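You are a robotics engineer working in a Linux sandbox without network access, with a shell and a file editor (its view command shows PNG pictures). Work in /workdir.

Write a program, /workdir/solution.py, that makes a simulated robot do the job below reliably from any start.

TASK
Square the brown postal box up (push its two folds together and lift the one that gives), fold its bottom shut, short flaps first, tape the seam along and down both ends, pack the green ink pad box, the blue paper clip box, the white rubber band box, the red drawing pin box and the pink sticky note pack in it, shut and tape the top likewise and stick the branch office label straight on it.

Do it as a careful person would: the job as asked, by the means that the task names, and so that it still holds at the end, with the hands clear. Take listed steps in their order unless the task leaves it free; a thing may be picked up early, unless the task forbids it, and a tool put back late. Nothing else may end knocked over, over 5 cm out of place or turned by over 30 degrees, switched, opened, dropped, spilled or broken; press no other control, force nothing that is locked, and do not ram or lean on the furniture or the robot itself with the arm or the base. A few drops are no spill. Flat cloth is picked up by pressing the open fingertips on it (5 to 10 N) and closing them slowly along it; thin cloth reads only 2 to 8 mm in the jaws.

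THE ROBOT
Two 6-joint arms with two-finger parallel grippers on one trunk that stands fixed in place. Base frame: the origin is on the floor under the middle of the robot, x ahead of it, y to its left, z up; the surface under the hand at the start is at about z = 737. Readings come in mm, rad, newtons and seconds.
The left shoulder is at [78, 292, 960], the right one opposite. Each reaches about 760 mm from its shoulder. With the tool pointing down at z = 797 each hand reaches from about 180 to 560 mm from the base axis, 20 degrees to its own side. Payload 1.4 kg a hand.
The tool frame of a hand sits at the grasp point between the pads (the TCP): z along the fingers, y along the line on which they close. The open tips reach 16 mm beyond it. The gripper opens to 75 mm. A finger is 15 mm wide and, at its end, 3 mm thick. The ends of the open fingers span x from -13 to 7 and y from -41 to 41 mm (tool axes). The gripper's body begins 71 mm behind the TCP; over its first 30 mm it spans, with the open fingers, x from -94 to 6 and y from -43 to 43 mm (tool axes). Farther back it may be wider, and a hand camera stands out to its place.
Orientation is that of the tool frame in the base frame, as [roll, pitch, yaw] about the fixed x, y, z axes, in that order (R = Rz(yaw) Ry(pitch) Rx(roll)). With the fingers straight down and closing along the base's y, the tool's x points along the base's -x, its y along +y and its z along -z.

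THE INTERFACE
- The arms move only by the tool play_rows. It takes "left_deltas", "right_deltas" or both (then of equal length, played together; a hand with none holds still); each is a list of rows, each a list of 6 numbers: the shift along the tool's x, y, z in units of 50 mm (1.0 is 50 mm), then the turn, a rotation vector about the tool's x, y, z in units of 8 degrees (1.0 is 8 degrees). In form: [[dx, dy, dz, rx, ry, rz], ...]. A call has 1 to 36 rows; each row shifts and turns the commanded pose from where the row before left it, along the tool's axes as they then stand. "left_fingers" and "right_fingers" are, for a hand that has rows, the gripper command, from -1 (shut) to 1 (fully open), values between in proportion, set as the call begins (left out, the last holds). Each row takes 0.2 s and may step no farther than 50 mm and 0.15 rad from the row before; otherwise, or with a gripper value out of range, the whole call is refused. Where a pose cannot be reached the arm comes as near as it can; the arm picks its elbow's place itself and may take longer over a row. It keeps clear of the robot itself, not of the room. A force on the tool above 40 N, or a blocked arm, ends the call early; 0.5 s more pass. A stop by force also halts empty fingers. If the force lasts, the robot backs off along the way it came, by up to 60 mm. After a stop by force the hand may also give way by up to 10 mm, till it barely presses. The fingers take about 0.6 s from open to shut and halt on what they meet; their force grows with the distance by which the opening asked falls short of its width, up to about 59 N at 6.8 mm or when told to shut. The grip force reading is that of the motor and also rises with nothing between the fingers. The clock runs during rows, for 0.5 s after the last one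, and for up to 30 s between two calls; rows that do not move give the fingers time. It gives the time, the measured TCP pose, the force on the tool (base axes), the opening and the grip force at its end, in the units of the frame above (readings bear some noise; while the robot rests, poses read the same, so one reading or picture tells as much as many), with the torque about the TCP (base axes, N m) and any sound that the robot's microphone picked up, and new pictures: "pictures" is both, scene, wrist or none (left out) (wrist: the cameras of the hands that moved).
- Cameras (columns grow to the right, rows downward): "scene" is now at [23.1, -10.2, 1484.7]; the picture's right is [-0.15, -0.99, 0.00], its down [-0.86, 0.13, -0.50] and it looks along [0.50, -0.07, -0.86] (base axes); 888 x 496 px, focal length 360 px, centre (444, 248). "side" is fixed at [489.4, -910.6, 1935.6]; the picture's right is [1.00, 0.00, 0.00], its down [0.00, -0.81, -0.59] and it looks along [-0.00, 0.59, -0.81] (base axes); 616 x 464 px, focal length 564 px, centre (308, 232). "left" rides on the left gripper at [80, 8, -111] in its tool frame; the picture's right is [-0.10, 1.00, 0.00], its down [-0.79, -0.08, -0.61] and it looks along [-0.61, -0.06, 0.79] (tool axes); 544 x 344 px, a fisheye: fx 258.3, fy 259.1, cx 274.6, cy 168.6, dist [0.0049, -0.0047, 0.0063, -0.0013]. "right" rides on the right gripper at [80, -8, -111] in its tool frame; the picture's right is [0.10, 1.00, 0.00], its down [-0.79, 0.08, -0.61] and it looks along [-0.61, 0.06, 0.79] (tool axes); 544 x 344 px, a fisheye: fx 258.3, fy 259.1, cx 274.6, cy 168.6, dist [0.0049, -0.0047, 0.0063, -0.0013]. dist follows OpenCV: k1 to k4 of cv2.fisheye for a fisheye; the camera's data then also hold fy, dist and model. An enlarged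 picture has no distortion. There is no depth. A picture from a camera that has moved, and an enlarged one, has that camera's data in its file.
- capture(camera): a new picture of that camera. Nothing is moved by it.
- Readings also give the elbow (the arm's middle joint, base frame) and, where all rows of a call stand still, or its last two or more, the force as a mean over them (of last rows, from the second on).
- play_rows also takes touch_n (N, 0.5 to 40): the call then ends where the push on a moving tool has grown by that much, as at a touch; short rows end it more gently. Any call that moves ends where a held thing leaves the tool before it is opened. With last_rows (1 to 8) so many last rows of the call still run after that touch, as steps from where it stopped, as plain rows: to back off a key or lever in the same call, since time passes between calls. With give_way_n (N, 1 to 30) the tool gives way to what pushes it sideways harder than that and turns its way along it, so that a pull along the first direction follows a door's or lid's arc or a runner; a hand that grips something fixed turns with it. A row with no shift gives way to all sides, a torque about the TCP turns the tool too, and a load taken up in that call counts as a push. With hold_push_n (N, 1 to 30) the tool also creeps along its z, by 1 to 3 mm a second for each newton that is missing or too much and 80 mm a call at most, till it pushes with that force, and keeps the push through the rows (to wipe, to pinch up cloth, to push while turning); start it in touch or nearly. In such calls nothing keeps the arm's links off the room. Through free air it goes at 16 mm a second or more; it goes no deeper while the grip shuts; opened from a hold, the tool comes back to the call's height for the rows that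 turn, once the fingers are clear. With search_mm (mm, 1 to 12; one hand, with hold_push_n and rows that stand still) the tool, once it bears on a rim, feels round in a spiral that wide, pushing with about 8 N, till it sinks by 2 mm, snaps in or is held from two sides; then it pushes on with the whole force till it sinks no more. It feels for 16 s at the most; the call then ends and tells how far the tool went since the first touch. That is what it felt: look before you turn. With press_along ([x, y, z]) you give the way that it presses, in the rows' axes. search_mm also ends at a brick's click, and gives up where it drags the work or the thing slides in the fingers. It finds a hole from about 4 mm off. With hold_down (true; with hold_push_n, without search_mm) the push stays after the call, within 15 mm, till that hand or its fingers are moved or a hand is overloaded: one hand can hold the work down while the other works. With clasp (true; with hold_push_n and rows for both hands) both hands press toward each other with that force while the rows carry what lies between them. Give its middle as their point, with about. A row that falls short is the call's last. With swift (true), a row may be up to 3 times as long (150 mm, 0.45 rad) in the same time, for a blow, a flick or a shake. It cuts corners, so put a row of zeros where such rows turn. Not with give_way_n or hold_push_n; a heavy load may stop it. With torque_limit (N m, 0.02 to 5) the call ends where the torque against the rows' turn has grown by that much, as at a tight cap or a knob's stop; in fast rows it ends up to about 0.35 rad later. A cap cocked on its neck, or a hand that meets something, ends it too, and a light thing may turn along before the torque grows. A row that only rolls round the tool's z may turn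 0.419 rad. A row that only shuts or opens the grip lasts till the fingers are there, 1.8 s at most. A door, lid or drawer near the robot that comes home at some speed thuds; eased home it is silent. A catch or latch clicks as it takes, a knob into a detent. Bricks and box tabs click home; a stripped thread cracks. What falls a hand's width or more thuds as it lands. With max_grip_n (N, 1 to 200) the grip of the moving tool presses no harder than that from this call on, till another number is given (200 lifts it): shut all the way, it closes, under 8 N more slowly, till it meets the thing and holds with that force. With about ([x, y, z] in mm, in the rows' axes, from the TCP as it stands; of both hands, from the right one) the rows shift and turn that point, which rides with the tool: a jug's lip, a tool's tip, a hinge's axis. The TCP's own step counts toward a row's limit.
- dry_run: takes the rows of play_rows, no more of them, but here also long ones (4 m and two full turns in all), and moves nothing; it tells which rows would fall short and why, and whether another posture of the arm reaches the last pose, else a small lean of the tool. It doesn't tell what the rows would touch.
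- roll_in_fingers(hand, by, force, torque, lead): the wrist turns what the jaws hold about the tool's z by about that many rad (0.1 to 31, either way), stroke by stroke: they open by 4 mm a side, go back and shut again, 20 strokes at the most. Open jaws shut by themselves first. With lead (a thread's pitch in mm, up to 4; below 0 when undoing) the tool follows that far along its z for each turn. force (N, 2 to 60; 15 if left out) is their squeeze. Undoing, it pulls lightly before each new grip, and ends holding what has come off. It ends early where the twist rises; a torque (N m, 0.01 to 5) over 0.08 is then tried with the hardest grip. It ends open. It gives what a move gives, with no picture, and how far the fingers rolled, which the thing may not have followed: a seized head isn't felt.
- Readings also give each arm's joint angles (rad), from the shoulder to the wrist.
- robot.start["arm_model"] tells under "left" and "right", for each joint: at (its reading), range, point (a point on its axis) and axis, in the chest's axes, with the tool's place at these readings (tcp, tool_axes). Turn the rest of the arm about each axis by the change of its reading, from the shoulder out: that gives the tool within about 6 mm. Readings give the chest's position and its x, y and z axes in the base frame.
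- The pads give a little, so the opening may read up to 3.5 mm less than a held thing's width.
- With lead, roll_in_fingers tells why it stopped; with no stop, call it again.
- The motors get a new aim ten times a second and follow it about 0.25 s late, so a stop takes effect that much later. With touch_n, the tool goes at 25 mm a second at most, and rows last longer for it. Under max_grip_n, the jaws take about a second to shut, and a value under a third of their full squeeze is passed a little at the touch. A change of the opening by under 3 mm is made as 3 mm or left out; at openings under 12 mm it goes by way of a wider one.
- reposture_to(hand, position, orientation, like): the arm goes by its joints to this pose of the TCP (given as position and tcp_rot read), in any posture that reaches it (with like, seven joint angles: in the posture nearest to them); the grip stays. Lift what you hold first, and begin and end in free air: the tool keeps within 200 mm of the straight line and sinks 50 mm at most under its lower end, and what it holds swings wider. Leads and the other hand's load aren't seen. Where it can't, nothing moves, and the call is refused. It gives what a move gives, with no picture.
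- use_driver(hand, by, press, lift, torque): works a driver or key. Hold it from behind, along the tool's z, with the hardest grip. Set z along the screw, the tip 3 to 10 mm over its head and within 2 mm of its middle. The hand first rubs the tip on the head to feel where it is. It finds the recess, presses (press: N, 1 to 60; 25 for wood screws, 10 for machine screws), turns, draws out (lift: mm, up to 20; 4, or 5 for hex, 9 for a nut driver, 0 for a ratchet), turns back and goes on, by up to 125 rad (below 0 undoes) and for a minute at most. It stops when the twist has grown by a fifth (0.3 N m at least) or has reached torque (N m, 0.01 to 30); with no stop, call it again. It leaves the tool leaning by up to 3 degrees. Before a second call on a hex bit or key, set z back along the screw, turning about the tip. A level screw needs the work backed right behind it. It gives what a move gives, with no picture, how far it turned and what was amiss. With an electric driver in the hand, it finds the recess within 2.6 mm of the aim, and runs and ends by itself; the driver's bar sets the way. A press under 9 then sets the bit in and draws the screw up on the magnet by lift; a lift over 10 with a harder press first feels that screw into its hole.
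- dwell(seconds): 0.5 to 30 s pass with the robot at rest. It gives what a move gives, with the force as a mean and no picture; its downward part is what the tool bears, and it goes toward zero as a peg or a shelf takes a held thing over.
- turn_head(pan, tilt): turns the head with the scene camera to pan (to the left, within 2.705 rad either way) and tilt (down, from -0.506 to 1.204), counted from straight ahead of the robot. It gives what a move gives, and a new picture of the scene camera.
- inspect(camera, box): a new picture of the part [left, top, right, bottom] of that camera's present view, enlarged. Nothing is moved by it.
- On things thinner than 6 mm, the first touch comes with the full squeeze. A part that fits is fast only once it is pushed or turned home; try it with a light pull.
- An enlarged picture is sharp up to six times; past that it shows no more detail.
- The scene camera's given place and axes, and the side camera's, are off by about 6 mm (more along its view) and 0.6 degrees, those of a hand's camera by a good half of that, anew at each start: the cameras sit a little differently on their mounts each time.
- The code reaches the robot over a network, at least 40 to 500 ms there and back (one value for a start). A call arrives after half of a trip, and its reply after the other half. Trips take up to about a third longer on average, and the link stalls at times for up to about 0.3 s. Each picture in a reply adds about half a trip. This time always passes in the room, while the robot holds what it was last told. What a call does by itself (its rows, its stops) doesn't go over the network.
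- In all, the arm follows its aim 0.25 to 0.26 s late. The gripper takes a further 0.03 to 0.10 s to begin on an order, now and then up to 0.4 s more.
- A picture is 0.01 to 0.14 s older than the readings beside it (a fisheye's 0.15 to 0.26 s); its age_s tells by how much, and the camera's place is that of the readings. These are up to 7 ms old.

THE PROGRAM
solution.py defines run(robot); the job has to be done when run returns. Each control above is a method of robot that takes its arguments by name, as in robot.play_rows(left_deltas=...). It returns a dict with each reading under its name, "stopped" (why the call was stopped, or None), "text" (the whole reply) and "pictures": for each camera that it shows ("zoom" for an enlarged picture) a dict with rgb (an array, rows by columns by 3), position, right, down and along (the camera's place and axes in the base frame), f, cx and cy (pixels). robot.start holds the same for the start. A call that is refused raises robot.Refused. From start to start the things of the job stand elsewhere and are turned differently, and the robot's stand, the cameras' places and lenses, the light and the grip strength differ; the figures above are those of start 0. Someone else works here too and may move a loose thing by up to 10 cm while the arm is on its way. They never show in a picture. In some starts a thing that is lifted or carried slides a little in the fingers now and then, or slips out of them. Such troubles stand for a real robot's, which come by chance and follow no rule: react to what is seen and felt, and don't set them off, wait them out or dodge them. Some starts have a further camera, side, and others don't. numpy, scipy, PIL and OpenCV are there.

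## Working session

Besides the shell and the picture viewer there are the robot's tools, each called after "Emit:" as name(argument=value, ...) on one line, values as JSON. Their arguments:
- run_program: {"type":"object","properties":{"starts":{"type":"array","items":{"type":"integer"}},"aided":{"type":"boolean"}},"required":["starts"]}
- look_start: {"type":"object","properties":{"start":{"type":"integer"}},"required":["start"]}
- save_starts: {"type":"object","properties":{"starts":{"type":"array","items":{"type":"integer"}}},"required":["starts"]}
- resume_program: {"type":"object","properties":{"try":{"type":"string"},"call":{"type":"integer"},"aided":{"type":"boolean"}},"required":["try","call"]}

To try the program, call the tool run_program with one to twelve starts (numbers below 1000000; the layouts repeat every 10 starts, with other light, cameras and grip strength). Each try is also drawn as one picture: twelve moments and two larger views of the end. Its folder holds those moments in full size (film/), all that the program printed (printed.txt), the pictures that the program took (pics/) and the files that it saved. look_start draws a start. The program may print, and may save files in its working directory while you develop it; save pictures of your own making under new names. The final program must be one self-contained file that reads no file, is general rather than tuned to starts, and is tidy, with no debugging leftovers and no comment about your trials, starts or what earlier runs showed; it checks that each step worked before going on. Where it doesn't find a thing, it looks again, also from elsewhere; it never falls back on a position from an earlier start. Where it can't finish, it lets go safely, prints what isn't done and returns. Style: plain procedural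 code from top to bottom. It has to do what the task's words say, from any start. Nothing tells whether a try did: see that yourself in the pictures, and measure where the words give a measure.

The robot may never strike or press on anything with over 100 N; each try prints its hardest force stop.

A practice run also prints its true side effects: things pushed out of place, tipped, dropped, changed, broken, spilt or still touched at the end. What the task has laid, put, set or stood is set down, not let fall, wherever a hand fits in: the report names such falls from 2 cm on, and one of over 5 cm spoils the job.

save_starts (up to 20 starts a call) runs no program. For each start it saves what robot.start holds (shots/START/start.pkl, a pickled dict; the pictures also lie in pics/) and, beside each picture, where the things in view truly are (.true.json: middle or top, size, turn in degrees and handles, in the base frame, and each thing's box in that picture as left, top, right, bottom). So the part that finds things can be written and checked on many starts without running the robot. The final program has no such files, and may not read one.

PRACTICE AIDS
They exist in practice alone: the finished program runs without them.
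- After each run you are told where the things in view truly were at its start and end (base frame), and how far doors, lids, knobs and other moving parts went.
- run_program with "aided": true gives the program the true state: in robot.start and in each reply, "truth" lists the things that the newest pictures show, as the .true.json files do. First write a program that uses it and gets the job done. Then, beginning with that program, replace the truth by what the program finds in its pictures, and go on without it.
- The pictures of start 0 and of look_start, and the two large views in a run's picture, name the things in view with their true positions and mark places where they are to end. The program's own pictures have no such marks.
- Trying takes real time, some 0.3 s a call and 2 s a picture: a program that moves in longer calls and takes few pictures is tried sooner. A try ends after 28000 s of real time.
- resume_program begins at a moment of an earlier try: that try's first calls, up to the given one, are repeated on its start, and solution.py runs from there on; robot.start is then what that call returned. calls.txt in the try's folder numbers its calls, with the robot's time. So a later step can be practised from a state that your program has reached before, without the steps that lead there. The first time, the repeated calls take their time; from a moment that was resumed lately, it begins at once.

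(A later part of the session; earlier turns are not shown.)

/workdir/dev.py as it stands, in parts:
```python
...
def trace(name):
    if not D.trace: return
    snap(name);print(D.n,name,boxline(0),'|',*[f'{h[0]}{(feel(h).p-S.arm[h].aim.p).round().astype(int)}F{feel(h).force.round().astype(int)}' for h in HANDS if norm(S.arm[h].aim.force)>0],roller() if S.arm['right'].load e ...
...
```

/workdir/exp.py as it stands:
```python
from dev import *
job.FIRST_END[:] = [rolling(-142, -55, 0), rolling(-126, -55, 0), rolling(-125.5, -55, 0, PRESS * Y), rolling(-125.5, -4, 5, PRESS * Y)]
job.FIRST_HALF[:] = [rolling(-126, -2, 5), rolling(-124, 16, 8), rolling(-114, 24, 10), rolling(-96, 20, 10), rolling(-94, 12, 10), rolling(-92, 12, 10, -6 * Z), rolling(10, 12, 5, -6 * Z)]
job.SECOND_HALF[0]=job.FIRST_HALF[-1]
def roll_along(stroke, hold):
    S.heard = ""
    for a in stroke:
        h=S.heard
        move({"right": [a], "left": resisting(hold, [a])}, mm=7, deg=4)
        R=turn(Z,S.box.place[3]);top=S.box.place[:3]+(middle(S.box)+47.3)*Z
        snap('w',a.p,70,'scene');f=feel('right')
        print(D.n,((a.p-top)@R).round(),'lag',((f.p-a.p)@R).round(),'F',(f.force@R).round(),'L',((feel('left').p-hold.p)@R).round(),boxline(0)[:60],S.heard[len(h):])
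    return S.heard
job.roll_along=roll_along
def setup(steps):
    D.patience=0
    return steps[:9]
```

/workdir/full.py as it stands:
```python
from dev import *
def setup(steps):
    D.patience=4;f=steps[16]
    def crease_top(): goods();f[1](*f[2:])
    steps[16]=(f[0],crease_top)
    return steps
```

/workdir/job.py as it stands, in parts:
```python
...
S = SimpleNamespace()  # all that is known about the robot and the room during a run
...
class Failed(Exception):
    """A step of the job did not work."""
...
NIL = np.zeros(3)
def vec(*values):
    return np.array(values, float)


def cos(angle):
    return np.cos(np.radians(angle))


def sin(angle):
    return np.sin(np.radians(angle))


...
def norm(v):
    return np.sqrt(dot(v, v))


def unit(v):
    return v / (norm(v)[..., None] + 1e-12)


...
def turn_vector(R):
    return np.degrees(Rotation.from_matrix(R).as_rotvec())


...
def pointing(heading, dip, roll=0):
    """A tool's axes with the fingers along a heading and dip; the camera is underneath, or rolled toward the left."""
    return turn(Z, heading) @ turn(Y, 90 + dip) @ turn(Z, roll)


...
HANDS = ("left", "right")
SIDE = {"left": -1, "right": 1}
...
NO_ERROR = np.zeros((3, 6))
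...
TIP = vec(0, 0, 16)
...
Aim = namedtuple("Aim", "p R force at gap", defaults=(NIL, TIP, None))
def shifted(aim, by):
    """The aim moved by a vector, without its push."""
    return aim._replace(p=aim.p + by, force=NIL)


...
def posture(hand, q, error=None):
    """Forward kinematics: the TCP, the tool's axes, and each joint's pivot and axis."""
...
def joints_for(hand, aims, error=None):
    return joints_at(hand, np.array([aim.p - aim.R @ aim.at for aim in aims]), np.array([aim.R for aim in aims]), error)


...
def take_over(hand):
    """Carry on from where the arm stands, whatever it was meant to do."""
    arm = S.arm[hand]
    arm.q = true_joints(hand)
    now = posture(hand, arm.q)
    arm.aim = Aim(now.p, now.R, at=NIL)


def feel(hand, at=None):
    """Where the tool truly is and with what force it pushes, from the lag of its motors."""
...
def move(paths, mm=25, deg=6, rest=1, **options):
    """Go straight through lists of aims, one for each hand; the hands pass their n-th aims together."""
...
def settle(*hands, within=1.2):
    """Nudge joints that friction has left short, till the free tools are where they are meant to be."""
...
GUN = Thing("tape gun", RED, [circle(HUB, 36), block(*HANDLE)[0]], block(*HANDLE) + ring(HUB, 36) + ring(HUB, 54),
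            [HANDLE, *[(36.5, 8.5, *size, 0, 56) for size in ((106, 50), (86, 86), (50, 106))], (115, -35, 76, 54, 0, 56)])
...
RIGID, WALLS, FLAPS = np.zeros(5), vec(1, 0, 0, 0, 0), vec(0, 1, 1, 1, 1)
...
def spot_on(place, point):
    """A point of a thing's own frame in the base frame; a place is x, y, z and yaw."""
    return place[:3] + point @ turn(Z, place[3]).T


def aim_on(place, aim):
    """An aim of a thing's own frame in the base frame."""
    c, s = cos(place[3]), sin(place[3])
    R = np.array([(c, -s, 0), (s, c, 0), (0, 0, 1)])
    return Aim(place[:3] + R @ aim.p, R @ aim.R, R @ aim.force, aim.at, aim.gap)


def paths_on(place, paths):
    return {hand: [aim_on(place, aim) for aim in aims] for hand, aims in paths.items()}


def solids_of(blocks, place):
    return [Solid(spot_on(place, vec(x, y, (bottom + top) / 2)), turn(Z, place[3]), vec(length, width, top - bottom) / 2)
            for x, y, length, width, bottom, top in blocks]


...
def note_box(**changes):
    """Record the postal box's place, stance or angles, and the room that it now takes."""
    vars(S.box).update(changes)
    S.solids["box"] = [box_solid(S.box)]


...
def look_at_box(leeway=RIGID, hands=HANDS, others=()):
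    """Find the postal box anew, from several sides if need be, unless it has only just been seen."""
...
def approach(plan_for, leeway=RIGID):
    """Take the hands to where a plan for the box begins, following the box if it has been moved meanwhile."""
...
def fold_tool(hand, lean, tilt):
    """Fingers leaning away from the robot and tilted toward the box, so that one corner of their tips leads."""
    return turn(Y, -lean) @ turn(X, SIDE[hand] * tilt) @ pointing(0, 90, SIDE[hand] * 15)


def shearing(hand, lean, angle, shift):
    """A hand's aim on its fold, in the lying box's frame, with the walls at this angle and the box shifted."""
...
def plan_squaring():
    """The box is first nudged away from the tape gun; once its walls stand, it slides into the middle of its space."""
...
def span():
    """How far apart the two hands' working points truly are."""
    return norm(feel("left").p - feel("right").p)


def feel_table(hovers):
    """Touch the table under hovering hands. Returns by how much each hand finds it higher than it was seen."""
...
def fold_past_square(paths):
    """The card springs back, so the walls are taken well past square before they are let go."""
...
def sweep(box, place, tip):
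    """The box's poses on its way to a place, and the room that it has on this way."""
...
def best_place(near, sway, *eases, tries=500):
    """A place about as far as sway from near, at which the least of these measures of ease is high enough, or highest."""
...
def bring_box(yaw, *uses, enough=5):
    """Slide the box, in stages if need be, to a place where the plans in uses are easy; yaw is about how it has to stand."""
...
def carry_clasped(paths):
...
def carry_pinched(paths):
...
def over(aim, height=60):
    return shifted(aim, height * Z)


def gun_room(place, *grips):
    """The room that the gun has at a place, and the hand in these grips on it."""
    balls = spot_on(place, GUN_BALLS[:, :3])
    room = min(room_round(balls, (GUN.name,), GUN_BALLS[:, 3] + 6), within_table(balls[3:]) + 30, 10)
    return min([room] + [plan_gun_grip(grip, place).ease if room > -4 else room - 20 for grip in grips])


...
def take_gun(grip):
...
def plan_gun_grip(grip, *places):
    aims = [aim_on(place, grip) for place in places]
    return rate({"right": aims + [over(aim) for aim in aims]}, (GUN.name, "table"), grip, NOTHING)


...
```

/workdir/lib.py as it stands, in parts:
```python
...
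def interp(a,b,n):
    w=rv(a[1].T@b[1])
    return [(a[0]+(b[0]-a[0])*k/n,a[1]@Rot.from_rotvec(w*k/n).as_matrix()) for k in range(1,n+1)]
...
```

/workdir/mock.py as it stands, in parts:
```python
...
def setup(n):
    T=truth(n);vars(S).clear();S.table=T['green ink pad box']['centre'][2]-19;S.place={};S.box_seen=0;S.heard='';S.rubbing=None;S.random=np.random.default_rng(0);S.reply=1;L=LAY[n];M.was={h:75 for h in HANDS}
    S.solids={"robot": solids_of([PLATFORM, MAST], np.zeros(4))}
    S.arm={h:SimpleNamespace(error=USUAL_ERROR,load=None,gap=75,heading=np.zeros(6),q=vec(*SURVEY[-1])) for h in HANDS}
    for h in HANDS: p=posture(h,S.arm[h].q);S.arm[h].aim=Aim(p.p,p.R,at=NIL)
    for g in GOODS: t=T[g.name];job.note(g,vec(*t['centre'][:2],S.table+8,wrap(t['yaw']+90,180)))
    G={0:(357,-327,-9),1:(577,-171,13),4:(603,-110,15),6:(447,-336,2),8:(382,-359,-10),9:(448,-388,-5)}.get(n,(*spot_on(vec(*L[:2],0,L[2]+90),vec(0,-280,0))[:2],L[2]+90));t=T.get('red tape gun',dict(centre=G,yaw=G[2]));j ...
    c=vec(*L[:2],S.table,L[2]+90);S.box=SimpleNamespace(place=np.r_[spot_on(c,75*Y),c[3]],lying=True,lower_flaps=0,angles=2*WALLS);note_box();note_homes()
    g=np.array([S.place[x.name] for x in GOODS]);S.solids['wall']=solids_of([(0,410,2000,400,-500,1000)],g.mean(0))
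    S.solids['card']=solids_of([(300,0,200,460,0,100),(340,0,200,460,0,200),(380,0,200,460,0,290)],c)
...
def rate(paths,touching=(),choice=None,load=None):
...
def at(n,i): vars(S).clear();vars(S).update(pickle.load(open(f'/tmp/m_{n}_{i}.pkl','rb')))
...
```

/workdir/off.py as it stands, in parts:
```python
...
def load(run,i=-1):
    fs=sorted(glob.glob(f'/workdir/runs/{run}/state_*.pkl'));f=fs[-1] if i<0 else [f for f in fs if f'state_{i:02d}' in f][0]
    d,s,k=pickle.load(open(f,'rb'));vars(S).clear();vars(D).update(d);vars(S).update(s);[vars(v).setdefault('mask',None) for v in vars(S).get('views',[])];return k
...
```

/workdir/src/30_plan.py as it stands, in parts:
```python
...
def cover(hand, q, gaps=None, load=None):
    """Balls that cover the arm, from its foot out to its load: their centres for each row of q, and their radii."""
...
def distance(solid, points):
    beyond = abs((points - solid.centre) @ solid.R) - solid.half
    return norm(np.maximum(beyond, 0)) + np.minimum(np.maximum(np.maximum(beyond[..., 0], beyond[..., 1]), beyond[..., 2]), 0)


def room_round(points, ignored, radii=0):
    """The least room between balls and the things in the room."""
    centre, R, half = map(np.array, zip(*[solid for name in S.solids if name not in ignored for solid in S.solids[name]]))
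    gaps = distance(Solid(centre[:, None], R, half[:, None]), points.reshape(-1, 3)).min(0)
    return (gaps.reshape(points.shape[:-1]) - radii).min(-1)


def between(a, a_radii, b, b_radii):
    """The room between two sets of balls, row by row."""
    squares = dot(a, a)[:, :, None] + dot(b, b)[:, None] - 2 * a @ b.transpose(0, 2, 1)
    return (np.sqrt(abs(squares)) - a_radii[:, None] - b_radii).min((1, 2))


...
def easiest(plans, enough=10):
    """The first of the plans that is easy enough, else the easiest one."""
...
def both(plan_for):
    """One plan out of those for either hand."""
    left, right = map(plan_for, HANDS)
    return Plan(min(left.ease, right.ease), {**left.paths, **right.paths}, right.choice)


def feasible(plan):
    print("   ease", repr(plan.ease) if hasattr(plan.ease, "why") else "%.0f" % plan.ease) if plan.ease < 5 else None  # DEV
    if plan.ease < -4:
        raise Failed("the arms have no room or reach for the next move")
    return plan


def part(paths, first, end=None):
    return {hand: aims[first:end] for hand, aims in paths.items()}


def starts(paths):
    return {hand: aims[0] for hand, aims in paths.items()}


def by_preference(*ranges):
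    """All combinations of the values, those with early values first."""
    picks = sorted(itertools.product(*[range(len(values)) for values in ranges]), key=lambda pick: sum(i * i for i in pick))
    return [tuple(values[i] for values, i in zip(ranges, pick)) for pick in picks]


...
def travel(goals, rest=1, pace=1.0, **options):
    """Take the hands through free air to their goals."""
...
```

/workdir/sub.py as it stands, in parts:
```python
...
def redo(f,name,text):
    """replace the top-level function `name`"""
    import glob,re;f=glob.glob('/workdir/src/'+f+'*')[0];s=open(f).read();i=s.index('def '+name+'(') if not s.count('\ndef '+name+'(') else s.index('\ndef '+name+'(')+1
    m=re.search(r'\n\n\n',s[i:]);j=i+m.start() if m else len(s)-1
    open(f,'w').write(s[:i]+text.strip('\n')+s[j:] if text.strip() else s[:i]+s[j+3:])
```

```bash
cd /workdir && ./ed <<'EOF'
redo('60','shearing','''def shearing(hand, lean, rest, angle, shift):
    """A hand's aim on its fold, in the lying box's frame, with the walls taken from their rest to this angle and the box shifted."""
    along, onward = sin(angle) * Z - cos(angle) * Y, cos(angle) * Z + sin(angle) * Y
    force = onward * np.interp(angle, (rest, rest + 18, 112, 135), (0, 4.2, 4.2, 8))
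    force -= along * np.interp(angle, (12, 35, 50, 80, 98, 112), (S.squeeze, 14, 11, 8, 11, 13))
    force *= np.clip((angle - rest + 5) / min(angle, 50), 0.35, 1)
    if hand == "left":
        lift = np.clip((angle - 65) / 15, 0, 1)  # the fingertip would stick if it slid on the table
        point, tilt, force = vec(0, 110, 9 * lift), 30, -force * Y - 2 * (1 - lift) * Z
    else:
        point, tilt = -110 * Y + 150 * along, np.interp(angle, (10, 90), (17, 42))
    return Aim(point + vec(-20, 0, 3.5) + shift, fold_tool(hand, lean, tilt), force, vec(7, SIDE[hand] * 3.5, 16), 0)
''')
redo('60','plan_squaring','''def plan_squaring(box):
    """The box is first nudged away from the tape gun; once its walls stand, it slides into the middle of its space."""
    rest = max(box.angles[0], 2)
    angles = [rest, rest + 8, rest + 18, *np.linspace(max(35, rest + 20), 80, 4), 98, 112, 126, 140]
    nudge = np.clip(50 - room_round(spot_on(box.place, vec(20, -110 - 150 * cos(rest), 20)[None]), ("box",)), 0, 15) * Y

    def leaning(hand, lean, slide):
        aims = [shearing(hand, lean, rest, angle, slide if angle > 90 else nudge) for angle in angles if hand == "right" or angle < 100]
        hover = shifted(aims[0], vec(0, 5, 40)) if hand == "left" else shifted(aims[0], vec(0, -11, 40) - nudge)._replace(R=fold_tool(hand, lean, 6))
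        plan = rate(paths_on(box.place, {hand: [hover] + aims}), ("box", "table", GUN.name))
        grazing = rate(plan.paths, ("box", "table")).ease + 6  # a finger may graze the heavy gun
        elbow = joints_for(hand, plan.paths[hand][1:5])[0][:, 2].min()  # a stretched arm misjudges its force
        return plan._replace(ease=min(plan.ease, grazing, (elbow - 70) / 3))

    def slid(slide):
        return both(lambda hand: easiest((leaning(hand, lean, slide) for lean in (15, 22, 28, 34, 40)), enough=4))
    return easiest(map(slid, (vec(0, -75, 0), vec(0, -100, 0), vec(-20, -120, 0))), enough=4)
''')
redo('60','folds_give','''def bear_on_folds(paths):
    """Set the left fingertip at its fold, and push the box against it with the right one. Tells whether that stayed on the card's edge."""
    hover, left, right = paths["right"][0], paths["left"][1], paths["right"][1]
    move({"left": [shifted(left, 2 * Z), pushing(left, -3 * Z)], "right": [shifted(hover, (right.p - hover.p - 2) * Z)]}, mm=8)
    settle("right")
    move({"right": [shifted(right, -2 * Z), shifted(right, NIL)]}, mm=4)
    settle("right", within=0.6)
    before = feel("right").p - right.p  # DEV
    move({hand: [pushing(aims[1], aims[1].force * vec(share, share, 1)) for share in (0.1, 0.2, 0.35)] for hand, aims in paths.items()})
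    print("   offset span %.1f" % span(), before, feel("right").p - right.p, feel("left").p - left.p)  # DEV
    return abs(span() - norm(left.p - right.p)) < 10


def folds_give(paths):
    """Push the folds together and lift the right one. The walls rise only if the fingertip bears right in its crease."""
    move(part(paths, 1, 5), mm=8)
    diagonal = feel("right").p - feel("left").p
    height, wall = diagonal[2], np.hypot(norm(diagonal[:2]) - 220, diagonal[2])
    print("   height %.1f span %.1f" % (height, wall), feel("right").p - S.arm["right"].aim.p, feel("right").force)  # DEV
    if height > 55 and abs(wall - 148) < height**2 / 1000 + 1:
        return True
    move({hand: aims[3:1:-1] for hand, aims in paths.items()}, mm=12)
    return False
''')
sub('60','''    move(part(paths, 5, 8), mm=14); trace("80")  # DEV
    move(part(paths, 8, 9), mm=14); trace("98")  # DEV
''','''    move(part(paths, 5, 8), mm=14)
    move(part(paths, 8, 9), mm=14)
    trace("98")  # DEV
''')
redo('60','square_up','''def square_up():
    offset = -0.5  # of the right fingertip over the crease
    for _ in range(7):
        bring_box(S.box.place[3], plan_squaring, enough=1)
        paths = approach(lambda: plan_squaring(S.box), min(S.box.angles[0] - 2, 5) * WALLS)
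        rise = feel_table(starts(paths) if S.box.angles[0] < 6 else {"left": paths["left"][0]})
        S.table += (rise["left"] + rise["right"]) / 2
        rise["right"] += offset
        paths = {hand: [aim._replace(p=aim.p + rise[hand] * Z) for aim in aims] for hand, aims in paths.items()}
        borne = bear_on_folds(paths)
        if borne and folds_give(paths):
            fold_past_square(paths)
        else:
            move({hand: [shifted(aims[1], NIL), aims[0]] for hand, aims in paths.items()}, mm=12)
            offset, S.squeeze = (offset + 1.2, min(S.squeeze + 1.5, 23)) if borne else (offset - 1.5, S.squeeze)
        if stands_open():
            return
    raise Failed("the flat box did not open")
''')
sub('60','''def square_up():
    offset = -0.5  # of the right fingertip over the crease
    for _ in range(7):
''','''def stands_open():
    """See how far the walls of the lying box have stayed up, if they may have been raised at all."""
    if S.box.angles[0] > 6:
        note_box(angles=60 * WALLS)
        look_at_box(58 * WALLS)
    return S.box.angles[0] > 65


def square_up():
    offset = -0.5  # of the right fingertip over the crease
    for _ in range(7):
        if stands_open():
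            return
''')
sub('60','''        if stands_open():
            return
    raise Failed("the flat''','''    raise Failed("the flat''')
sub('60','''    move(part(paths, 1, 5), mm=8)
''','''    note_box(angles=35 * WALLS)
    move(part(paths, 1, 5), mm=8)
''')
sub('90','S.random = np.random.default_rng(0)','S.random, S.squeeze = np.random.default_rng(0), 18')
sub('62','''def plan_sliding(box, place):
    """The box is led by a flap while it is limp, between two walls once its bottom is folded, and by two corners once that is taped."""
''','''def plan_dragging(box, place):
    """Shut fingertips press lightly on the flat or half open box and draw it along."""
    def plan(heading, dip, hand):
        touch = Aim(vec(0, 85 - 150 * cos(box.angles[0]), 7 + 150 * sin(box.angles[0])), pointing(SIDE[hand] * heading, dip), -4 * Z, TIP, 0)
        here, there = aim_on(box.place, touch), aim_on(place, touch)
        pulling = pushing(there, there.force + 2 * unit(there.p - here.p))
        return rate({hand: [over(here, 40), over(here, 0), here, pulling, over(there, 0), over(there, 40)]}, ("box", "table"))
    plan = easiest(itertools.starmap(plan, by_preference((20, -20, 60), (80, 75), HANDS)))
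    return plan._replace(ease=min(plan.ease, sweep(box, place, 0)[1]))


def plan_sliding(box, place):
    """The standing box is led by a flap while it is limp, between two walls once its bottom is folded, and by two corners once that is taped."""
    if box.lying:
        return plan_dragging(box, place)
''')
sub('62','''    return feasible(best_place(np.r_[S.home[:3], yaw], vec(45, 55, 0, 15), *eases))''','''    if S.box.lying and not tip:  # it can only be drawn along as it lies
        return feasible(best_place(S.box.place, vec(35, 25, 0, 0), *eases, tries=200))
    return feasible(best_place(np.r_[S.home[:3], yaw], vec(45, 55, 0, 15), *eases))''')
sub('62','vec(30, 30, 0, 10), *legs','vec(30, 30, 0, 10 * (not S.box.lying)), *legs')
sub('62','''    (carry_clasped if len(paths) == 2 else carry_pinched)(paths)
''','''    if len(paths) == 2:
        carry_clasped(paths)
    elif tip or not S.box.lying:
        carry_pinched(paths)
    else:
        move(part(paths, 1), mm=9)
''')
sub('70','''def over(aim, height=60):
    return shifted(aim, height * Z)


''','')
sub('10','''def pushing(aim, force):''','''def over(aim, height=60):
    return shifted(aim, height * Z)


def pushing(aim, force):''')
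EOF
sed -i "s/S.rubbing=None;S.random/S.rubbing=None;S.squeeze=18;S.random/" mock.py dev.py; sed -n '61,$p' mock.py | cut -c1-250; cat mocks.sh; ./mocks.sh 2>&1 | cut -c1-200 | tail -60
```

```text
        put('self',between(c[:,:10],ra[:10],c[:,14:],ra[14:]));c,ra=c[:,4:],ra[4:]
        for n in S.solids:
            if n not in touching: put(n[:3],np.min([(distance(s,c)-ra).min(1) for s in S.solids[n]],0))
        put('table',(c[...,2]-ra-S.table)[:,ra>(9 if 'table' in touching else 0)].min(1))
    if len(cov)==2: put('arms',between(*cov['left'],*cov['right']))
    return P._replace(ease=mk(P.ease,min(r,key=r.get)))
job.rate=rate
def room(box,poses):
    low,high=extent(box);B=np.array([c+((low+high)/2+LATTICE*(high-low)/2-middle(box)*Z)@R.T for c,R in poses]);b=B[-1]
    r={n[:4]:min(distance(s,B).min() for s in S.solids[n])-5 for n in S.solids if n!='box'};r['edge']=within_table(b[[0,4,30,34,-35,-31,-5,-1]])+45
    k=min(r,key=r.get);return mk(r[k],k)
job.box_room=room
def boxat(x,y,yaw,lower=0,angles=90*WALLS): return SimpleNamespace(place=vec(x,y,S.table,yaw),lying=False,lower_flaps=lower,angles=angles)
def at(n,i): vars(S).clear();vars(S).update(pickle.load(open(f'/tmp/m_{n}_{i}.pkl','rb')))
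def bare():
    for n in list(S.solids):
        if n!='robot': del S.solids[n]
if __name__=='__main__':
  for n in [int(a) for a in sys.argv[1:] if a!='-v'] or range(10):
    setup(n);M.rows=M.calls=0;print('L',n,S.home.round());t0=time.time()
    for i,(name,fn,*a) in list(enumerate(STEPS))[1:]:
        pickle.dump(vars(S),open(f'/tmp/m_{n}_{i}.pkl','wb'));M.r={};M.touch=[GUN.name] if 'gun' in fn.__name__ or 'tape' in fn.__name__ else [];M.nobox=any(k in fn.__name__ for k in('pack','fold_','square','stand','overt','set_for','turn_f','turn_b'
        try:
            with contextlib.redirect_stdout(io.StringIO()) as o: fn(*a)
        except Failed as e: err='FAILED '+str(e)[:20]+' @'+','.join(f.name for f in traceback.extract_tb(e.__traceback__)[2:-1])+' '
        err+=' '.join(dict.fromkeys(l.split()[-1] for l in o.getvalue().split('\n') if 'ease' in l))
        low={k:int(v) for k,v in M.r.items() if v<-2.9 and not ('pack_n' in fn.__name__ and k[2:5] in 'pin whi blu red gre')}
        if V or low or err: print(f'  {i} {fn.__name__} {(S.box.place-S.home)[[0,1,3]].round().astype(int)} {time.time()-t:.0f}s',low or '',err)
        if 'FAILED' in err: break
    print(f'  sim {M.rows*.2:.0f}s calls {M.calls} cpu {time.time()-t0:.0f}s')
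#!/bin/bash
cd /workdir; echo ${@:-0 1 2 3 4 5 6 7 8 9} | tr ' ' '\n' | OMP_NUM_THREADS=1 OPENBLAS_NUM_THREADS=1 xargs -P2 -I{} sh -c 'python3 mock.py $V {} > /tmp/mock_{}.txt 2>&1'
for n in ${@:-0 1 2 3 4 5 6 7 8 9}; do grep -v ' pack .*} $' /tmp/mock_$n.txt | grep -v '^    \|^  File' | grep -v "s {'lself': -2} $" | awk '!/pack_next/||!s[$NF]++' | grep -v ' square_up\|  sim '; done
L 0 [417. -60. 736.  -9.]
  7 turn_for_taping [ 24 -10  53] 16s  4r:rob@4
  8 tape_seam [ 24 -10  53] 2s {'r:robot': -17} 4r:rob@4
  16 crease_short_flap [ 44 -60   6] 4s {'l:box': -24} 
  22 put_gun_home [  8 -87  44] 0s {'r:robot': -4} 
  23 stick_label [  8 -87  44] 1s {'r:branch': -4} 
L 1 [568. 119. 744.  25.]
  8 tape_seam [-59 -78  43] 3s {'rq3': -10} 
  9 overturn [ 15 -55 -13] 6s  3rq5-@0
  10 set_for_packing [-59  11  31] 3s  4lreach@2
  11 pack_next [-59  11  31] 0s  4lreach@2
  16 crease_short_flap [ -79 -107  -27] 3s {'l:box': -26} 2rq6+@8
  23 stick_label [-24 -62  36] 3s {'r:branch': -5} 2rq6-@0
L 2 [469. 143. 748.  14.]
  16 crease_short_flap [-10 -44 -11] 3s {'l:box': -31} 
  23 stick_label [ -3 -29  36] 2s {'r:branch': -7} 
L 3 [478.  71. 750. -12.]
  7 turn_for_taping [-24   4  89] 4s  4lq3+@10
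  23 stick_label [-37  57  94] 2s {'r:branch': -5} 
L 4 [556. 168. 730.  10.]
  2 stand_up [-108  -98    2] 12s  3rreach@0 4lreach@11
  3 crease_short_flap [-108  -98    2] 6s  3rreach@0
  4 crease_short_flap [-108  -98    2] 0s  3rreach@0
  5 fold_near_flap [-108  -98    2] 1s  3rreach@0
  8 tape_seam [-27 -84  53] 3s {'rq3': -10} 
  9 overturn [ -80 -121    5] 6s  3l:red@11
  16 crease_short_flap [-66 -94 -10] 6s {'r:box': -6} 
  23 stick_label [-32 -65  54] 1s {'r:branch': -6} 
L 5 [402.  53. 732.   7.]
  7 turn_for_taping [-42 -42 -13] 8s  FAILED the arms have no roo @bring_box,place_for -4r:rob@4
L 6 [457. -46. 742.   3.]
  20 turn_for_taping [-1  1 44] 1s  4rq3+@0
  23 stick_label [-1  1 44] 1s {'r:branch': -6} 
L 7 [441. -59. 730. -15.]
  8 tape_seam [ 9 -7 60] 4s {'r:robot': -13} 
  16 crease_short_flap [12  7 10] 2s {'l:box': -33} 
  20 turn_for_taping [-10 -30  55] 19s  1tape 2r:car@0
  21 tape_seam [-10 -30  55] 3s  2r:car@0
  22 put_gun_home [-10 -30  55] 0s {'r:robot': -6} 
  23 stick_label [-10 -30  55] 1s {'r:branch': -4} 4r:rob@0
L 8 [458. -89. 734. -21.]
  8 tape_seam [-12 -10  69] 3s {'r:robot': -5} 
  16 crease_short_flap [ 7 -4 13] 3s {'l:box': -10} 
  22 put_gun_home [  6 156  87] 0s {'r:robot': -16} 
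  23 stick_label [ 0  0 25] 2s {'r:branch': -3} 
L 9 [ 481. -118.  739.   -4.]
  2 stand_up [-66  21   4] 15s  3lreach@11
  3 crease_short_flap [-66  21   4] 1s  4rq4+@9
  16 crease_short_flap [-11  26   1] 2s {'l:box': -20} 
  20 turn_for_taping [-16  84  51] 2s  4lq6+@8
  23 stick_label [-16  84  51] 1s {'r:branch': -6} 
```

```bash
cd /workdir && cat > exp.py <<'EOF'
from dev import *
def probe():
    rng=np.random.default_rng(1);out=[];sol=solids_of([(-36,0,400,850,0,850),(-10,0,90,90,0,1500)],np.zeros(4))
    for h in HANDS: S.arm[h].error=NO_ERROR;take_over(h)
    p=posture('left',vec(-40,0,90,30,90,0));travel({'left':Aim(p.p,p.R,at=NIL)})
    a=S.arm['right'].sent;t0=time.time()
    while len(out)<500 and time.time()-t0<900:
        q=rng.uniform([0,-10,60,-80,20,-110],[100,80,168,80,160,110],(200,6));c,r=cover('right',q,[75])
        d=np.array([(distance(s,c)-r)[:,4:].min(1) for s in sol]);k=len(out)%4==0
        ok=(d[int(k)]>-12)&(d[int(k)]<28)&(d[1-int(k)]>45)&(between(c[:,:10],r[:10],c[:,14:],r[14:])>45)
        if not ok.any(): continue
        q=q[ok][0];P=posture('right',q);row=np.r_[(P.p-a.p)@a.R/50,turn_vector(a.R.T@P.R)/8]
        try: t=S.robot.r.dry_run(right_deltas=[row.tolist()])['text']
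        except S.robot.Refused as e: t='REF'+str(e)
        out.append((q,int(k),t))
    pickle.dump(out,open('probe.pkl','wb'));print(len(out))
    for o in out[:5]: print(o[2][:400])
def setup(steps): return [('probe',probe)]
EOF
```

```text
(no output)
```

Emit:
run_program(starts=[15], aided=true)

```text
start 15: the program ran to its end; ended at 82 s after 501 calls; force stops 0; side effects: none; picture: runs/100_start15/film.png
truly, at the start (base frame, mm): brown postal box middle [392.0, 127.0, 736.0], turned -83.0 degrees; green ink pad box middle [379.0, 445.0, 753.0], turned -88.0 degrees; brown postal box inside top [353.0, 123.0, 813.0], turned -83.0 degrees; blue paper clip box middle [269.0, 441.0, 755.0], turned -88.0 degrees; white rubber band box middle [450.0, 357.0, 757.0], turned -88.0 degrees; red drawing pin box middle [268.0, 351.0, 756.0], turned -88.0 degrees; pink sticky note pack middle [356.0, 354.0, 758.0], turned -88.0 degrees; branch office label middle [471.0, -401.0, 809.0], turned -57.0 degrees; brown postal box back bottom flap middle [326.0, -31.0, 745.0], turned to 0.0 degrees (shut 90.0, open 0.0); brown postal box front bottom flap middle [309.0, 118.0, 736.0], turned to 0.0 degrees (shut 90.0, open 0.0); brown postal box back wall middle [409.0, -22.0, 745.0], turned to 178.0 degrees (shut 90.0, open 0.0); brown postal box left bottom flap middle [309.0, 153.0, 742.0], turned to 0.0 degrees (shut 90.0, open 0.0); brown postal box left wall middle [388.0, 162.0, 742.0], turned to 2.0 degrees (shut 90.0, open 0.0); goods board middle [358.0, 399.0, 738.0], turned -88.0 degrees; brown postal box back top flap middle [493.0, -12.0, 745.0], turned to 0.0 degrees (shut 90.0, open 0.0); brown postal box front top flap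 middle [476.0, 137.0, 736.0], turned to 0.0 degrees (shut 90.0, open 0.0)
truly, at the end (base frame, mm): brown postal box middle [392.0, 127.0, 736.0], turned -83.0 degrees; green ink pad box middle [379.0, 445.0, 753.0], turned -88.0 degrees; brown postal box inside top [353.0, 123.0, 813.0], turned -83.0 degrees; blue paper clip box middle [269.0, 441.0, 755.0], turned -88.0 degrees; white rubber band box middle [450.0, 357.0, 757.0], turned -88.0 degrees; red drawing pin box middle [268.0, 351.0, 756.0], turned -88.0 degrees; pink sticky note pack middle [356.0, 354.0, 758.0], turned -88.0 degrees; branch office label middle [471.0, -401.0, 809.0], turned -57.0 degrees; brown postal box back bottom flap middle [326.0, -31.0, 745.0], turned to 0.0 degrees (shut 90.0, open 0.0); brown postal box front bottom flap middle [309.0, 118.0, 736.0], turned to 0.0 degrees (shut 90.0, open 0.0); brown postal box back wall middle [409.0, -22.0, 745.0], turned to 178.0 degrees (shut 90.0, open 0.0); brown postal box left bottom flap middle [309.0, 153.0, 742.0], turned to 0.0 degrees (shut 90.0, open 0.0); brown postal box left wall middle [388.0, 162.0, 742.0], turned to 2.0 degrees (shut 90.0, open 0.0); brown postal box back top flap middle [493.0, -12.0, 745.0], turned to 0.0 degrees (shut 90.0, open 0.0); brown postal box front top flap middle [476.0, 137.0, 736.0], turned to 0.0 degrees (shut 90.0, open 0.0); brown postal box left top flap middle [468.0, 171.0, 742.0], turned to 0.0 degrees (shut 90.0, open 0.0)
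truly, parts that move: brown postal box back bottom flap turns from 90 (shut) to 0 (open) degrees: 0 at the start, 0 to 0 on the way, 0 at the end; brown postal box front bottom flap turns from 90 (shut) to 0 (open) degrees: 0 at the start, 0 to 0 on the way, 0 at the end; brown postal box back wall turns from 90 (shut) to 0 (open) degrees: 178 at the start, 178 to 178 on the way, 178 at the end; brown postal box left bottom flap turns from 90 (shut) to 0 (open) degrees: 0 at the start, 0 to 0 on the way, 0 at the end; brown postal box left wall turns from 90 (shut) to 0 (open) degrees: 2 at the start, 2 to 2 on the way, 2 at the end; brown postal box back top flap turns from 90 (shut) to 0 (open) degrees: 0 at the start, 0 to 0 on the way, 0 at the end; brown postal box front top flap turns from 90 (shut) to 0 (open) degrees: 0 at the start, 0 to 0 on the way, 0 at the end; brown postal box left top flap turns from 90 (shut) to 0 (open) degrees: 0 at the start, 0 to 0 on the way, 0 at the end
```

```bash
cd /workdir && cat runs/100_start15/out.txt
```

```text
== 0 probe call 0 t 0.0
500
every row is in reach
right hand would fall short: row 1 (row 1: the arm would meet the robot's body; short by 7.0 mm and 0.052 rad; no clear posture reaches the last pose from here; it does with the tool turned by [-0.244, -0.105, -0.017] rad about the base axes)
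right hand would fall short: row 1 (row 1: joint 4 at its end (1 is at the shoulder); short by 162.0 mm and 1.868 rad; no clear posture reaches the last pose from here; it does with the tool turned by [-0.105, 0.14, -0.192] rad about the base axes)
every row is in reach
every row is in reach
== end call 1 t 4.1
```

```bash
cd /workdir && cat > t.py <<'EOF'
from mock import *
at(5,1)
for h in HANDS: S.arm[h].error=NO_ERROR
out=pickle.load(open('runs/100_start15/probe.pkl','rb'));sol=solids_of([(-36,0,400,850,0,850),(-10,0,90,90,0,1500)],np.zeros(4))
G=['upper']*3+['fore']*5+['wrist']*2+['body']*4+['motor']+['stalk']*3+['cam']+['fing']*20
R={}
for q,k,t in out:
    c,r=cover('right',q[None],[75]);d=(distance(sol[k],c)-r)[0,4:];i=d.argmin()
    bad='no clear posture' in t and "robot's body" in t;good='every row' in t
    p=c[0,4+i];where='mast' if k else 'top' if p[0]<164 else 'front' if p[2]<850 else 'edge'
    if bad or good: R.setdefault((where,G[i]),[]).append((d[i],bad))
for k in sorted(R):
    v=np.array(R[k]);print(k,'bad',np.sort(v[v[:,1]>0,0])[-5:].round().astype(int),'good',np.sort(v[v[:,1]==0,0])[:5].round().astype(int),len(v))
EOF
python3 t.py
```

```text
('edge', 'body') bad [3] good [ 5 15 23 27 28] 6
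('edge', 'cam') bad [-9] good [-8 -1  2  3  4] 27
('edge', 'fing') bad [0 2 2 9 9] good [0 6 7 7 8] 47
('edge', 'fore') bad [3 3 4 4 5] good [ 4 13 14 15 16] 27
('edge', 'motor') bad [-8] good [6] 2
('edge', 'wrist') bad [-9 -8  7] good [ 2  7  7  9 14] 17
('front', 'body') bad [-7] good [-7  7 16 25] 5
('front', 'cam') bad [-12 -11  -8] good [-10 -10  -8  -5  -4] 66
('front', 'fing') bad [-2 -1 -1  2 13] good [-8 -7 -3 -3  0] 61
('front', 'fore') bad [-6 -5 -4 -1  0] good [ 9  9 14 14 16] 18
('front', 'wrist') bad [-11  -9  -6  -4] good [-1  0  1 12 19] 9
('mast', 'body') bad [-12 -10  -3] good [-1  7] 5
('mast', 'cam') bad [-4] good [-9 -8 -4  2  4] 22
('mast', 'fing') bad [] good [-8 -8 -5 -4 -1] 14
('mast', 'fore') bad [] good [-12 -12 -11 -11 -11] 50
('mast', 'stalk') bad [] good [-9 14] 2
('mast', 'wrist') bad [7] good [-1  8 10 12] 5
('top', 'cam') bad [-6 -5  0  2  7] good [ 3 11 14 15 16] 13
('top', 'fing') bad [ 3  4  4  6 12] good [-11  -9  -8  -7  10] 36
```

```bash
cd /workdir
./ed <<'EOF'
sub('90','(-36, 0, 432, 880, 0, 866), (-10, 0, 120, 120, 0, 1500)  # with the margin that the robot itself insists on','(-36, 0, 412, 860, 0, 870), (-10, 0, 90, 90, 0, 1500)')
EOF
./mocks.sh 0 5 7 8 2>&1 | cut -c1-200 | tail -60; cat src/64_fold.py
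```

```text
L 0 [417. -60. 736.  -9.]
  8 tape_seam [19 -7 55] 3s {'r:robot': -8} 
  16 crease_short_flap [22 29  5] 1s {'r:box': -30} 
  22 put_gun_home [  6 -73  44] 0s {'r:robot': -3} 
  23 stick_label [  6 -73  44] 1s {'r:branch': -4} 
L 5 [402.  53. 732.   7.]
  2 stand_up [-47 -41  -9] 26s  4rq4+@11
  7 turn_for_taping [ 29 -73  54] 7s  4lq5-@4 2rq3+@0
  16 crease_short_flap [37  1 -7] 2s {'r:box': -4} 
  23 stick_label [  41 -111   41] 1s {'r:branch': -6} 
L 7 [441. -59. 730. -15.]
  23 stick_label [-13 -11  54] 1s {'r:branch': -6} 2rq3+@0
L 8 [458. -89. 734. -21.]
  8 tape_seam [-12 -10  69] 4s {'r:robot': -5} 
  16 crease_short_flap [-21  37  12] 1s {'l:box': -6} 2tape 3rq3+@0
  17 crease_short_flap [-21  37  12] 0s  3rq3+@0
  18 fold_near_flap [-21  37  12] 1s  3rq3+@0
  20 turn_for_taping [-23  24  63] 10s  2tape
  22 put_gun_home [-23  24  63] 0s {'r:robot': -12} 
  23 stick_label [-10  11  42] 2s {'r:branch': -3} 
# ---------------------------------------------------------------- folding the flaps
# Aims are in the box's frame, from the middle of its walls. A flap's angle is 0 when it stands and 90 when it is shut.

NEAR_HINGE = vec(-76.7, 0, 45.5)
OTHER = {"left": "right", "right": "left"}


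def forking(hand, lean, short, gap=75, roll=15, depth=30):
    """Jaws astride the far flap and rolled with it; the inner fingertip bears on the short flap, depth from the far wall."""
    inward = SIDE[hand] * Y
    outside = sin(short) * Z - cos(short) * inward
    point = vec(76.7 - depth, 0, 41.5) - 111.7 * inward + np.interp(short, (20, 97, 100), (60, 41, 38)) * (cos(short) * Z + sin(short) * inward)
    tool = axes(cos(lean) * (sin(roll) * X - cos(roll) * Z) + sin(lean) * inward, -inward)
    return Aim(point + 5 * outside, tool, -outside * np.interp(short, (-5, 15, 97, 100), (0, 5, 7.5, 9)), vec(0, SIDE[hand] * (gap / 2 + 2), 16), gap)


def pinching(hand, lean, roll, radius, along, gap, press=0):
    """Jaws round the far flap from its end."""
    inward, down = SIDE[hand] * Y, sin(roll) * X - cos(roll) * Z
    return Aim(vec(76.7, 0, 45.5) - along * inward - radius * down, axes(cos(lean) * down + sin(lean) * inward, down), -press * Z, TIP, gap)


def closing(hand, angle, heading, dip, along=48):
    """Shut fingertips on the near flap, along from its middle toward the other hand, from which the gripper's body turns away.

    They stand nearly square on the flap, so that they grip it and steady the box.
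    """
    inward, outward, share = cos(angle) * X - sin(angle) * Z, sin(angle) * X + cos(angle) * Z, max(angle - 20, 0) / 70
    tool = pointing(SIDE[hand] * heading, dip + 44 * share, SIDE[hand] * (heading + 30) * share)
    return Aim(NEAR_HINGE + along * SIDE[hand] * Y + 60 * outward - 6 * inward, tool, 7 * inward, TIP, 0)


def leaving(aim):
    """The way off a flap that springs back."""
    return [shifted(aim, NIL), shifted(aim, -75 * aim.R[:, 2])]


def plan_on(box, hand, paths, touching=("box",)):
    """The easiest of one hand's paths, given from the middle of the box's walls."""
    return easiest(rate(paths_on(box.place + vec(0, 0, middle(box), 0), {hand: aims}), touching) for aims in paths)


def plan_creasing(box, pusher="right"):
    def path(hand, lean):
        if hand == pusher:
            aims = [forking(hand, lean, short, 40, 0, 142) for short in (-35, -5, 15, 35, 55, 75, 97)]
            back = [shifted(aim, 12 * Z) for aim in aims[4::-2]]
            return aims[:2] + [pushing(aim, aim.force + 2.5 * SIDE[hand] * Y) for aim in aims[2:]] + back
        grip = shifted(pinching(hand, lean - 4, 0, 48, 40, 44), -153 * X)
        return [shifted(grip, 55 * Z), grip] + [opened(grip, 0)] * 8
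    squared = moved(box, np.r_[spot_on(box.place, 75 * (X - level(90 - box.angles[0]) * (1, -1, 0))), box.place[3]])
    return both(lambda hand: plan_on(squared, hand, (path(hand, lean) for lean in (64, 58, 53))))


def plan_short_flaps(box):
    """Rolled any farther or leaning less, the grippers' bodies would be in the near flap's way."""
    def path(hand, lean, roll):
        aims = [shifted(forking(hand, lean, short), 8 * Z) for short in (-26, 15)] + [forking(hand, lean, short) for short in (55, 75, 90)]
        return aims + [forking(hand, lean, *stage) for stage in ((92, 50, 15, 28), (97, 25, 22, 18), (100, 17, roll, 13))]
    return both(lambda hand: plan_on(box, hand, (path(hand, *style) for style in ((69, 36), (64, 33), (58, 31), (53, 30)))))


def keeper(box):
    """The hand at the end whose short flap touches the near wall, as one does unless the box is quite square."""
    return "right" if box.angles[0] > 90.5 else "left"


def plan_near_flap(box):
    """The way of the hand that pushes the near flap; the choice gives its aim for any angle of this flap."""
    hand = OTHER[keeper(box)]

    def plan(heading, dip):
        def aim_at(angle):
            return aim_on(box.place + vec(0, 0, middle(box), 0), closing(hand, angle, heading, dip))
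        return rate({hand: [shifted(aim_at(-30), NIL), *map(aim_at, (0, 30, 50, 70, 90))]}, ("box",), aim_at)
    return easiest(itertools.starmap(plan, by_preference((15, 30, 0, 45), (30, 22, 38))))


def plan_far_flap(box):
    """One hand pinches the far flap from its end. When the other holds the near flap shut, it rolls the far one down."""
    _, near, far = box.angles[:3]

    def rolling(hand, lean, most):
        stages = ((far, 145, 36), (far, 89, 36), *[(far, 89, 0)] * 3, (42, 89, 0, 1), (63, 89, 0, 4), (84, 89, (84 - most) // 2, 9),
                  (60, 89, 26), (46, 95, 26), (42, 145, 26))
        return [pinching(hand, lean, roll, 50, *rest)._replace(R=pinching(hand, lean, min(roll, most), 50, *rest).R) for roll, *rest in stages]

    def holding(hand, *style):
        aims = [closing(hand, angle, *style, -10) for angle in (near - 28, near - 12, near, 70, 90)]
        return [shifted(aim, NIL) for aim in aims[:3]] + aims[3:4] + [pushing(aims[4], -11 * Z)] * 7 + leaving(aims[4])

    def plan(hand):
        ways = {hand: (rolling(hand, *style) for style in by_preference((78, 70, 63), (84, 66))),
                OTHER[hand]: (holding(OTHER[hand], *style) for style in by_preference((30, 15, 45, 0), (22, 30, 12)))}
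        return both(lambda either: plan_on(box, either, ways[either]))._replace(choice=hand)
    return easiest(map(plan, HANDS))


FOLDING = (plan_short_flaps, plan_creasing, lambda box: plan_creasing(box, "left"), plan_near_flap, plan_far_flap)


def resisting(aim, pushes):
    """An aim held against the level part of the other hand's pushes."""
    return [pushing(aim, aim.force - push.force * (X + Y)) for push in pushes]


def astray(*hands):
    """How far the hands are from their aims at the most."""
    return max(norm(feel(hand).p - S.arm[hand].aim.p) for hand in hands)


def crease_short_flap(pusher, holder):
    """Fold one short flap while the other hand holds the near long flap; the two fingertips also press the box square."""
    leeway = vec(15, 8, 8, 50, 50)
    bring_box(azimuth(S.home), *FOLDING, enough=5 if pusher == "right" else -1)
    paths = approach(lambda: plan_creasing(S.box, pusher), leeway)
    move({holder: paths[holder][1:2]}, mm=14)
    fingers(holder, 0, rows=5, max_grip_n=35)
    way_back = paths[pusher][7:]
    for push in (paths[pusher][1:3], paths[pusher][3:4], paths[pusher][4:5], paths[pusher][5:7]):
        if astray(pusher) > 22 or not 1 < gap(holder) < 9:
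            way_back = way_back[-1:]
            break
        move({pusher: push, holder: resisting(paths[holder][2], push)}, mm=7, rest=2)
    trace("push")  # DEV
    move({pusher: way_back}, mm=14)
    fingers(holder, 44)
    move({holder: paths[holder][:1]})
    note_box(angles=vec(88, 0, 0, 45, 45 * (pusher == "left")))
    look_at_box(leeway)
    if S.box.angles[3 + (pusher == "left")] < 28:
        raise Failed("the short flap did not fold")


def draw_back(hand):
    aim = S.arm[hand].aim
    move({hand: [shifted(aim, rise * Z - back * aim.R[:, 2]) for back, rise in ((5, 0), (58, 0), (68, 22))]}, mm=18, rest=0)


def shut_near_flap():
    """One hand leaves the far flap and pushes the near one down, never aiming far ahead of it."""
    _, paths, aim_at = feasible(plan_near_flap(S.box))
    holder, pusher = keeper(S.box), OTHER[keeper(S.box)]
    hold, held = S.arm[holder].aim, feel(holder).p
    draw_back(pusher)
    hinge, angle, vigour = spot_on(S.box.place, NEAR_HINGE + middle(S.box) * Z), 0, 1
    travel(starts(paths), rest=0)
    move({pusher: [shifted(aim_at(angle), NIL)]}, mm=10, rest=0)
    for _ in range(10):
        goal = min(angle + 26, 90)
        aim = pushing(aim_at(goal), vigour * aim_at((angle + goal) / 2).force)
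        move({pusher: [aim], holder: resisting(hold, [aim])}, mm=7, rest=2)
        x, _, z = (feel(pusher).p - (feel(holder).p - held) * (X + Y) - hinge) @ turn(Z, S.box.place[3])
        angle = atan2(x, z) + 4
        print("   goal %.0f angle %.0f r %.0f vigour %.1f" % (goal, angle, np.hypot(x, z), vigour))  # DEV
        vigour = max(vigour + (goal - angle) / 50, 1)
        if not 25 < np.hypot(x, z) < 88 or vigour > 2.4:
            break
        if angle > 76:
            move({pusher: [pushing(aim_at(90), -11 * Z)], holder: [hold]}, mm=7)
            trace("near")  # DEV
            draw_back(holder)
            return move({pusher: leaving(aim_at(90))}, mm=10)
    raise Failed("the near flap did not go down")


def flatten_short_flaps():
    """Press the short flaps down past the rim and roll the far flap a little way over them."""
    paths = approach(lambda: plan_short_flaps(S.box))
    move(part(paths, 1, 5), mm=9, rest=2)
    trace("short")  # DEV
    if astray(*HANDS) > 26:
        move({hand: aims[1::-1] for hand, aims in paths.items()})
        raise Failed("the short flaps did not go flat")
    note_box(angles=vec(S.box.angles[0], S.box.angles[1], 20, 90, 90))
    move(part(paths, 5, 8), mm=5, deg=5)
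    trace("rolled")  # DEV


def check_flap(index, *expected):
    """See that a long flap stays folded by itself."""
    note_box(angles=vec(90, *expected))
    look_at_box(vec(5, 50, 50, 45, 45))
    if S.box.angles[index] < 32:
        raise Failed("the long flap did not stay down")


def fold_near_flap():
    """Shut the short flaps, then the near one. It would jam on the short flap that touches it, so that one is kept down."""
    look_at_box(vec(5, 50, 50, 45, 45))
    if S.box.angles[1] < 32:
        bring_box(azimuth(S.home), *FOLDING, enough=-1)
        flatten_short_flaps()
        shut_near_flap()
        check_flap(1, 45, 12, 70, 70)


def fold_far_flap():
    look_at_box(vec(5, 50, 50, 45, 45))
    bring_box(azimuth(S.home), plan_far_flap, enough=-1)
    paths = approach(lambda: plan_far_flap(S.box))
    roller = max(HANDS, key=lambda hand: paths[hand][0].gap)
    move(part(paths, 1, 2), mm=14)
    fingers(roller, 0, rows=5, max_grip_n=35)
    if not 1 < gap(roller) < 9:
        raise Failed("the far flap is not between the fingers")
    pushes = paths[OTHER[roller]][2:5]
    move({OTHER[roller]: pushes, roller: resisting(paths[roller][2], pushes)}, mm=7, rest=2)
    trace("held")  # DEV
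    move(part(paths, 5, 8), mm=5, deg=4, rest=2)
    trace("far")  # DEV
    move(part(paths, 8), mm=14)
    check_flap(2, 45, 42, 85, 85)
```

```bash
cd /workdir && ./ed <<'EOF'
sub('70','''PLAIN_GRIP = Aim(vec(-52, -17.7, 26), pointing(0, 75), NIL, NIL, 60)
WORKING_GRIP = Aim(vec(-52, -17.7, 26), pointing(0, 88, 180), NIL, NIL, 60)

''','''WORKING_GRIP = Aim(vec(-52, -17.7, 26), pointing(0, 88, 180), NIL, NIL, 60)
PLAIN_GRIPS = [WORKING_GRIP._replace(R=pointing(0, dip)) for dip in (75, 90, 60, 105)]''')
sub('70','''    home = S.gun_home

''','''    home, grip = S.gun_home, S.arm["right"].load.grip

''')
sub('70','PLAIN_GRIP.p + vec(x, y, 0)) - spot_on(place, PLAIN_GRIP.p)','grip.p + vec(x, y, 0)) - spot_on(place, grip.p)')
sub('70','gun_room(place, PLAIN_GRIP, WORKING_GRIP)','gun_room(place, grip, WORKING_GRIP)')
sub('70','for grip in (PLAIN_GRIP, WORKING_GRIP)).choice)','for grip in PLAIN_GRIPS + [WORKING_GRIP]).choice)')
sub('70','        take_gun(PLAIN_GRIP)\n','        take_gun(easiest(plan_gun_grip(grip, S.place[GUN.name]) for grip in PLAIN_GRIPS).choice)\n')
EOF
./mocks.sh 0 1 4 8 2>&1 | cut -c1-200 | tail -60 | grep -v "crease\|label"; cp full.py exp.py
```

```text
L 0 [417. -60. 736.  -9.]
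L 1 [568. 119. 744.  25.]
  8 tape_seam [-59 -78  43] 3s {'rq3': -10} 
  9 overturn [ 15 -55 -13] 7s  3rq5-@0
  10 set_for_packing [-59  11  31] 3s  4lreach@2
  11 pack_next [-59  11  31] 0s  4lreach@2
L 4 [556. 168. 730.  10.]
  2 stand_up [-108  -98    2] 13s  3rreach@0 4lreach@11
  5 fold_near_flap [-108  -98    2] 1s  3rreach@0
  8 tape_seam [-27 -84  53] 3s {'rq3': -10} 
  9 overturn [ -80 -121    5] 6s  3l:red@11
L 8 [458. -89. 734. -21.]
  8 tape_seam [-12 -10  69] 4s {'r:robot': -5} 
  18 fold_near_flap [-21  37  12] 1s  3rq3+@0
  20 turn_for_taping [-23  24  63] 11s  2tape
  22 put_gun_home [-23  24  63] 0s {'r:robot': -12} 
```

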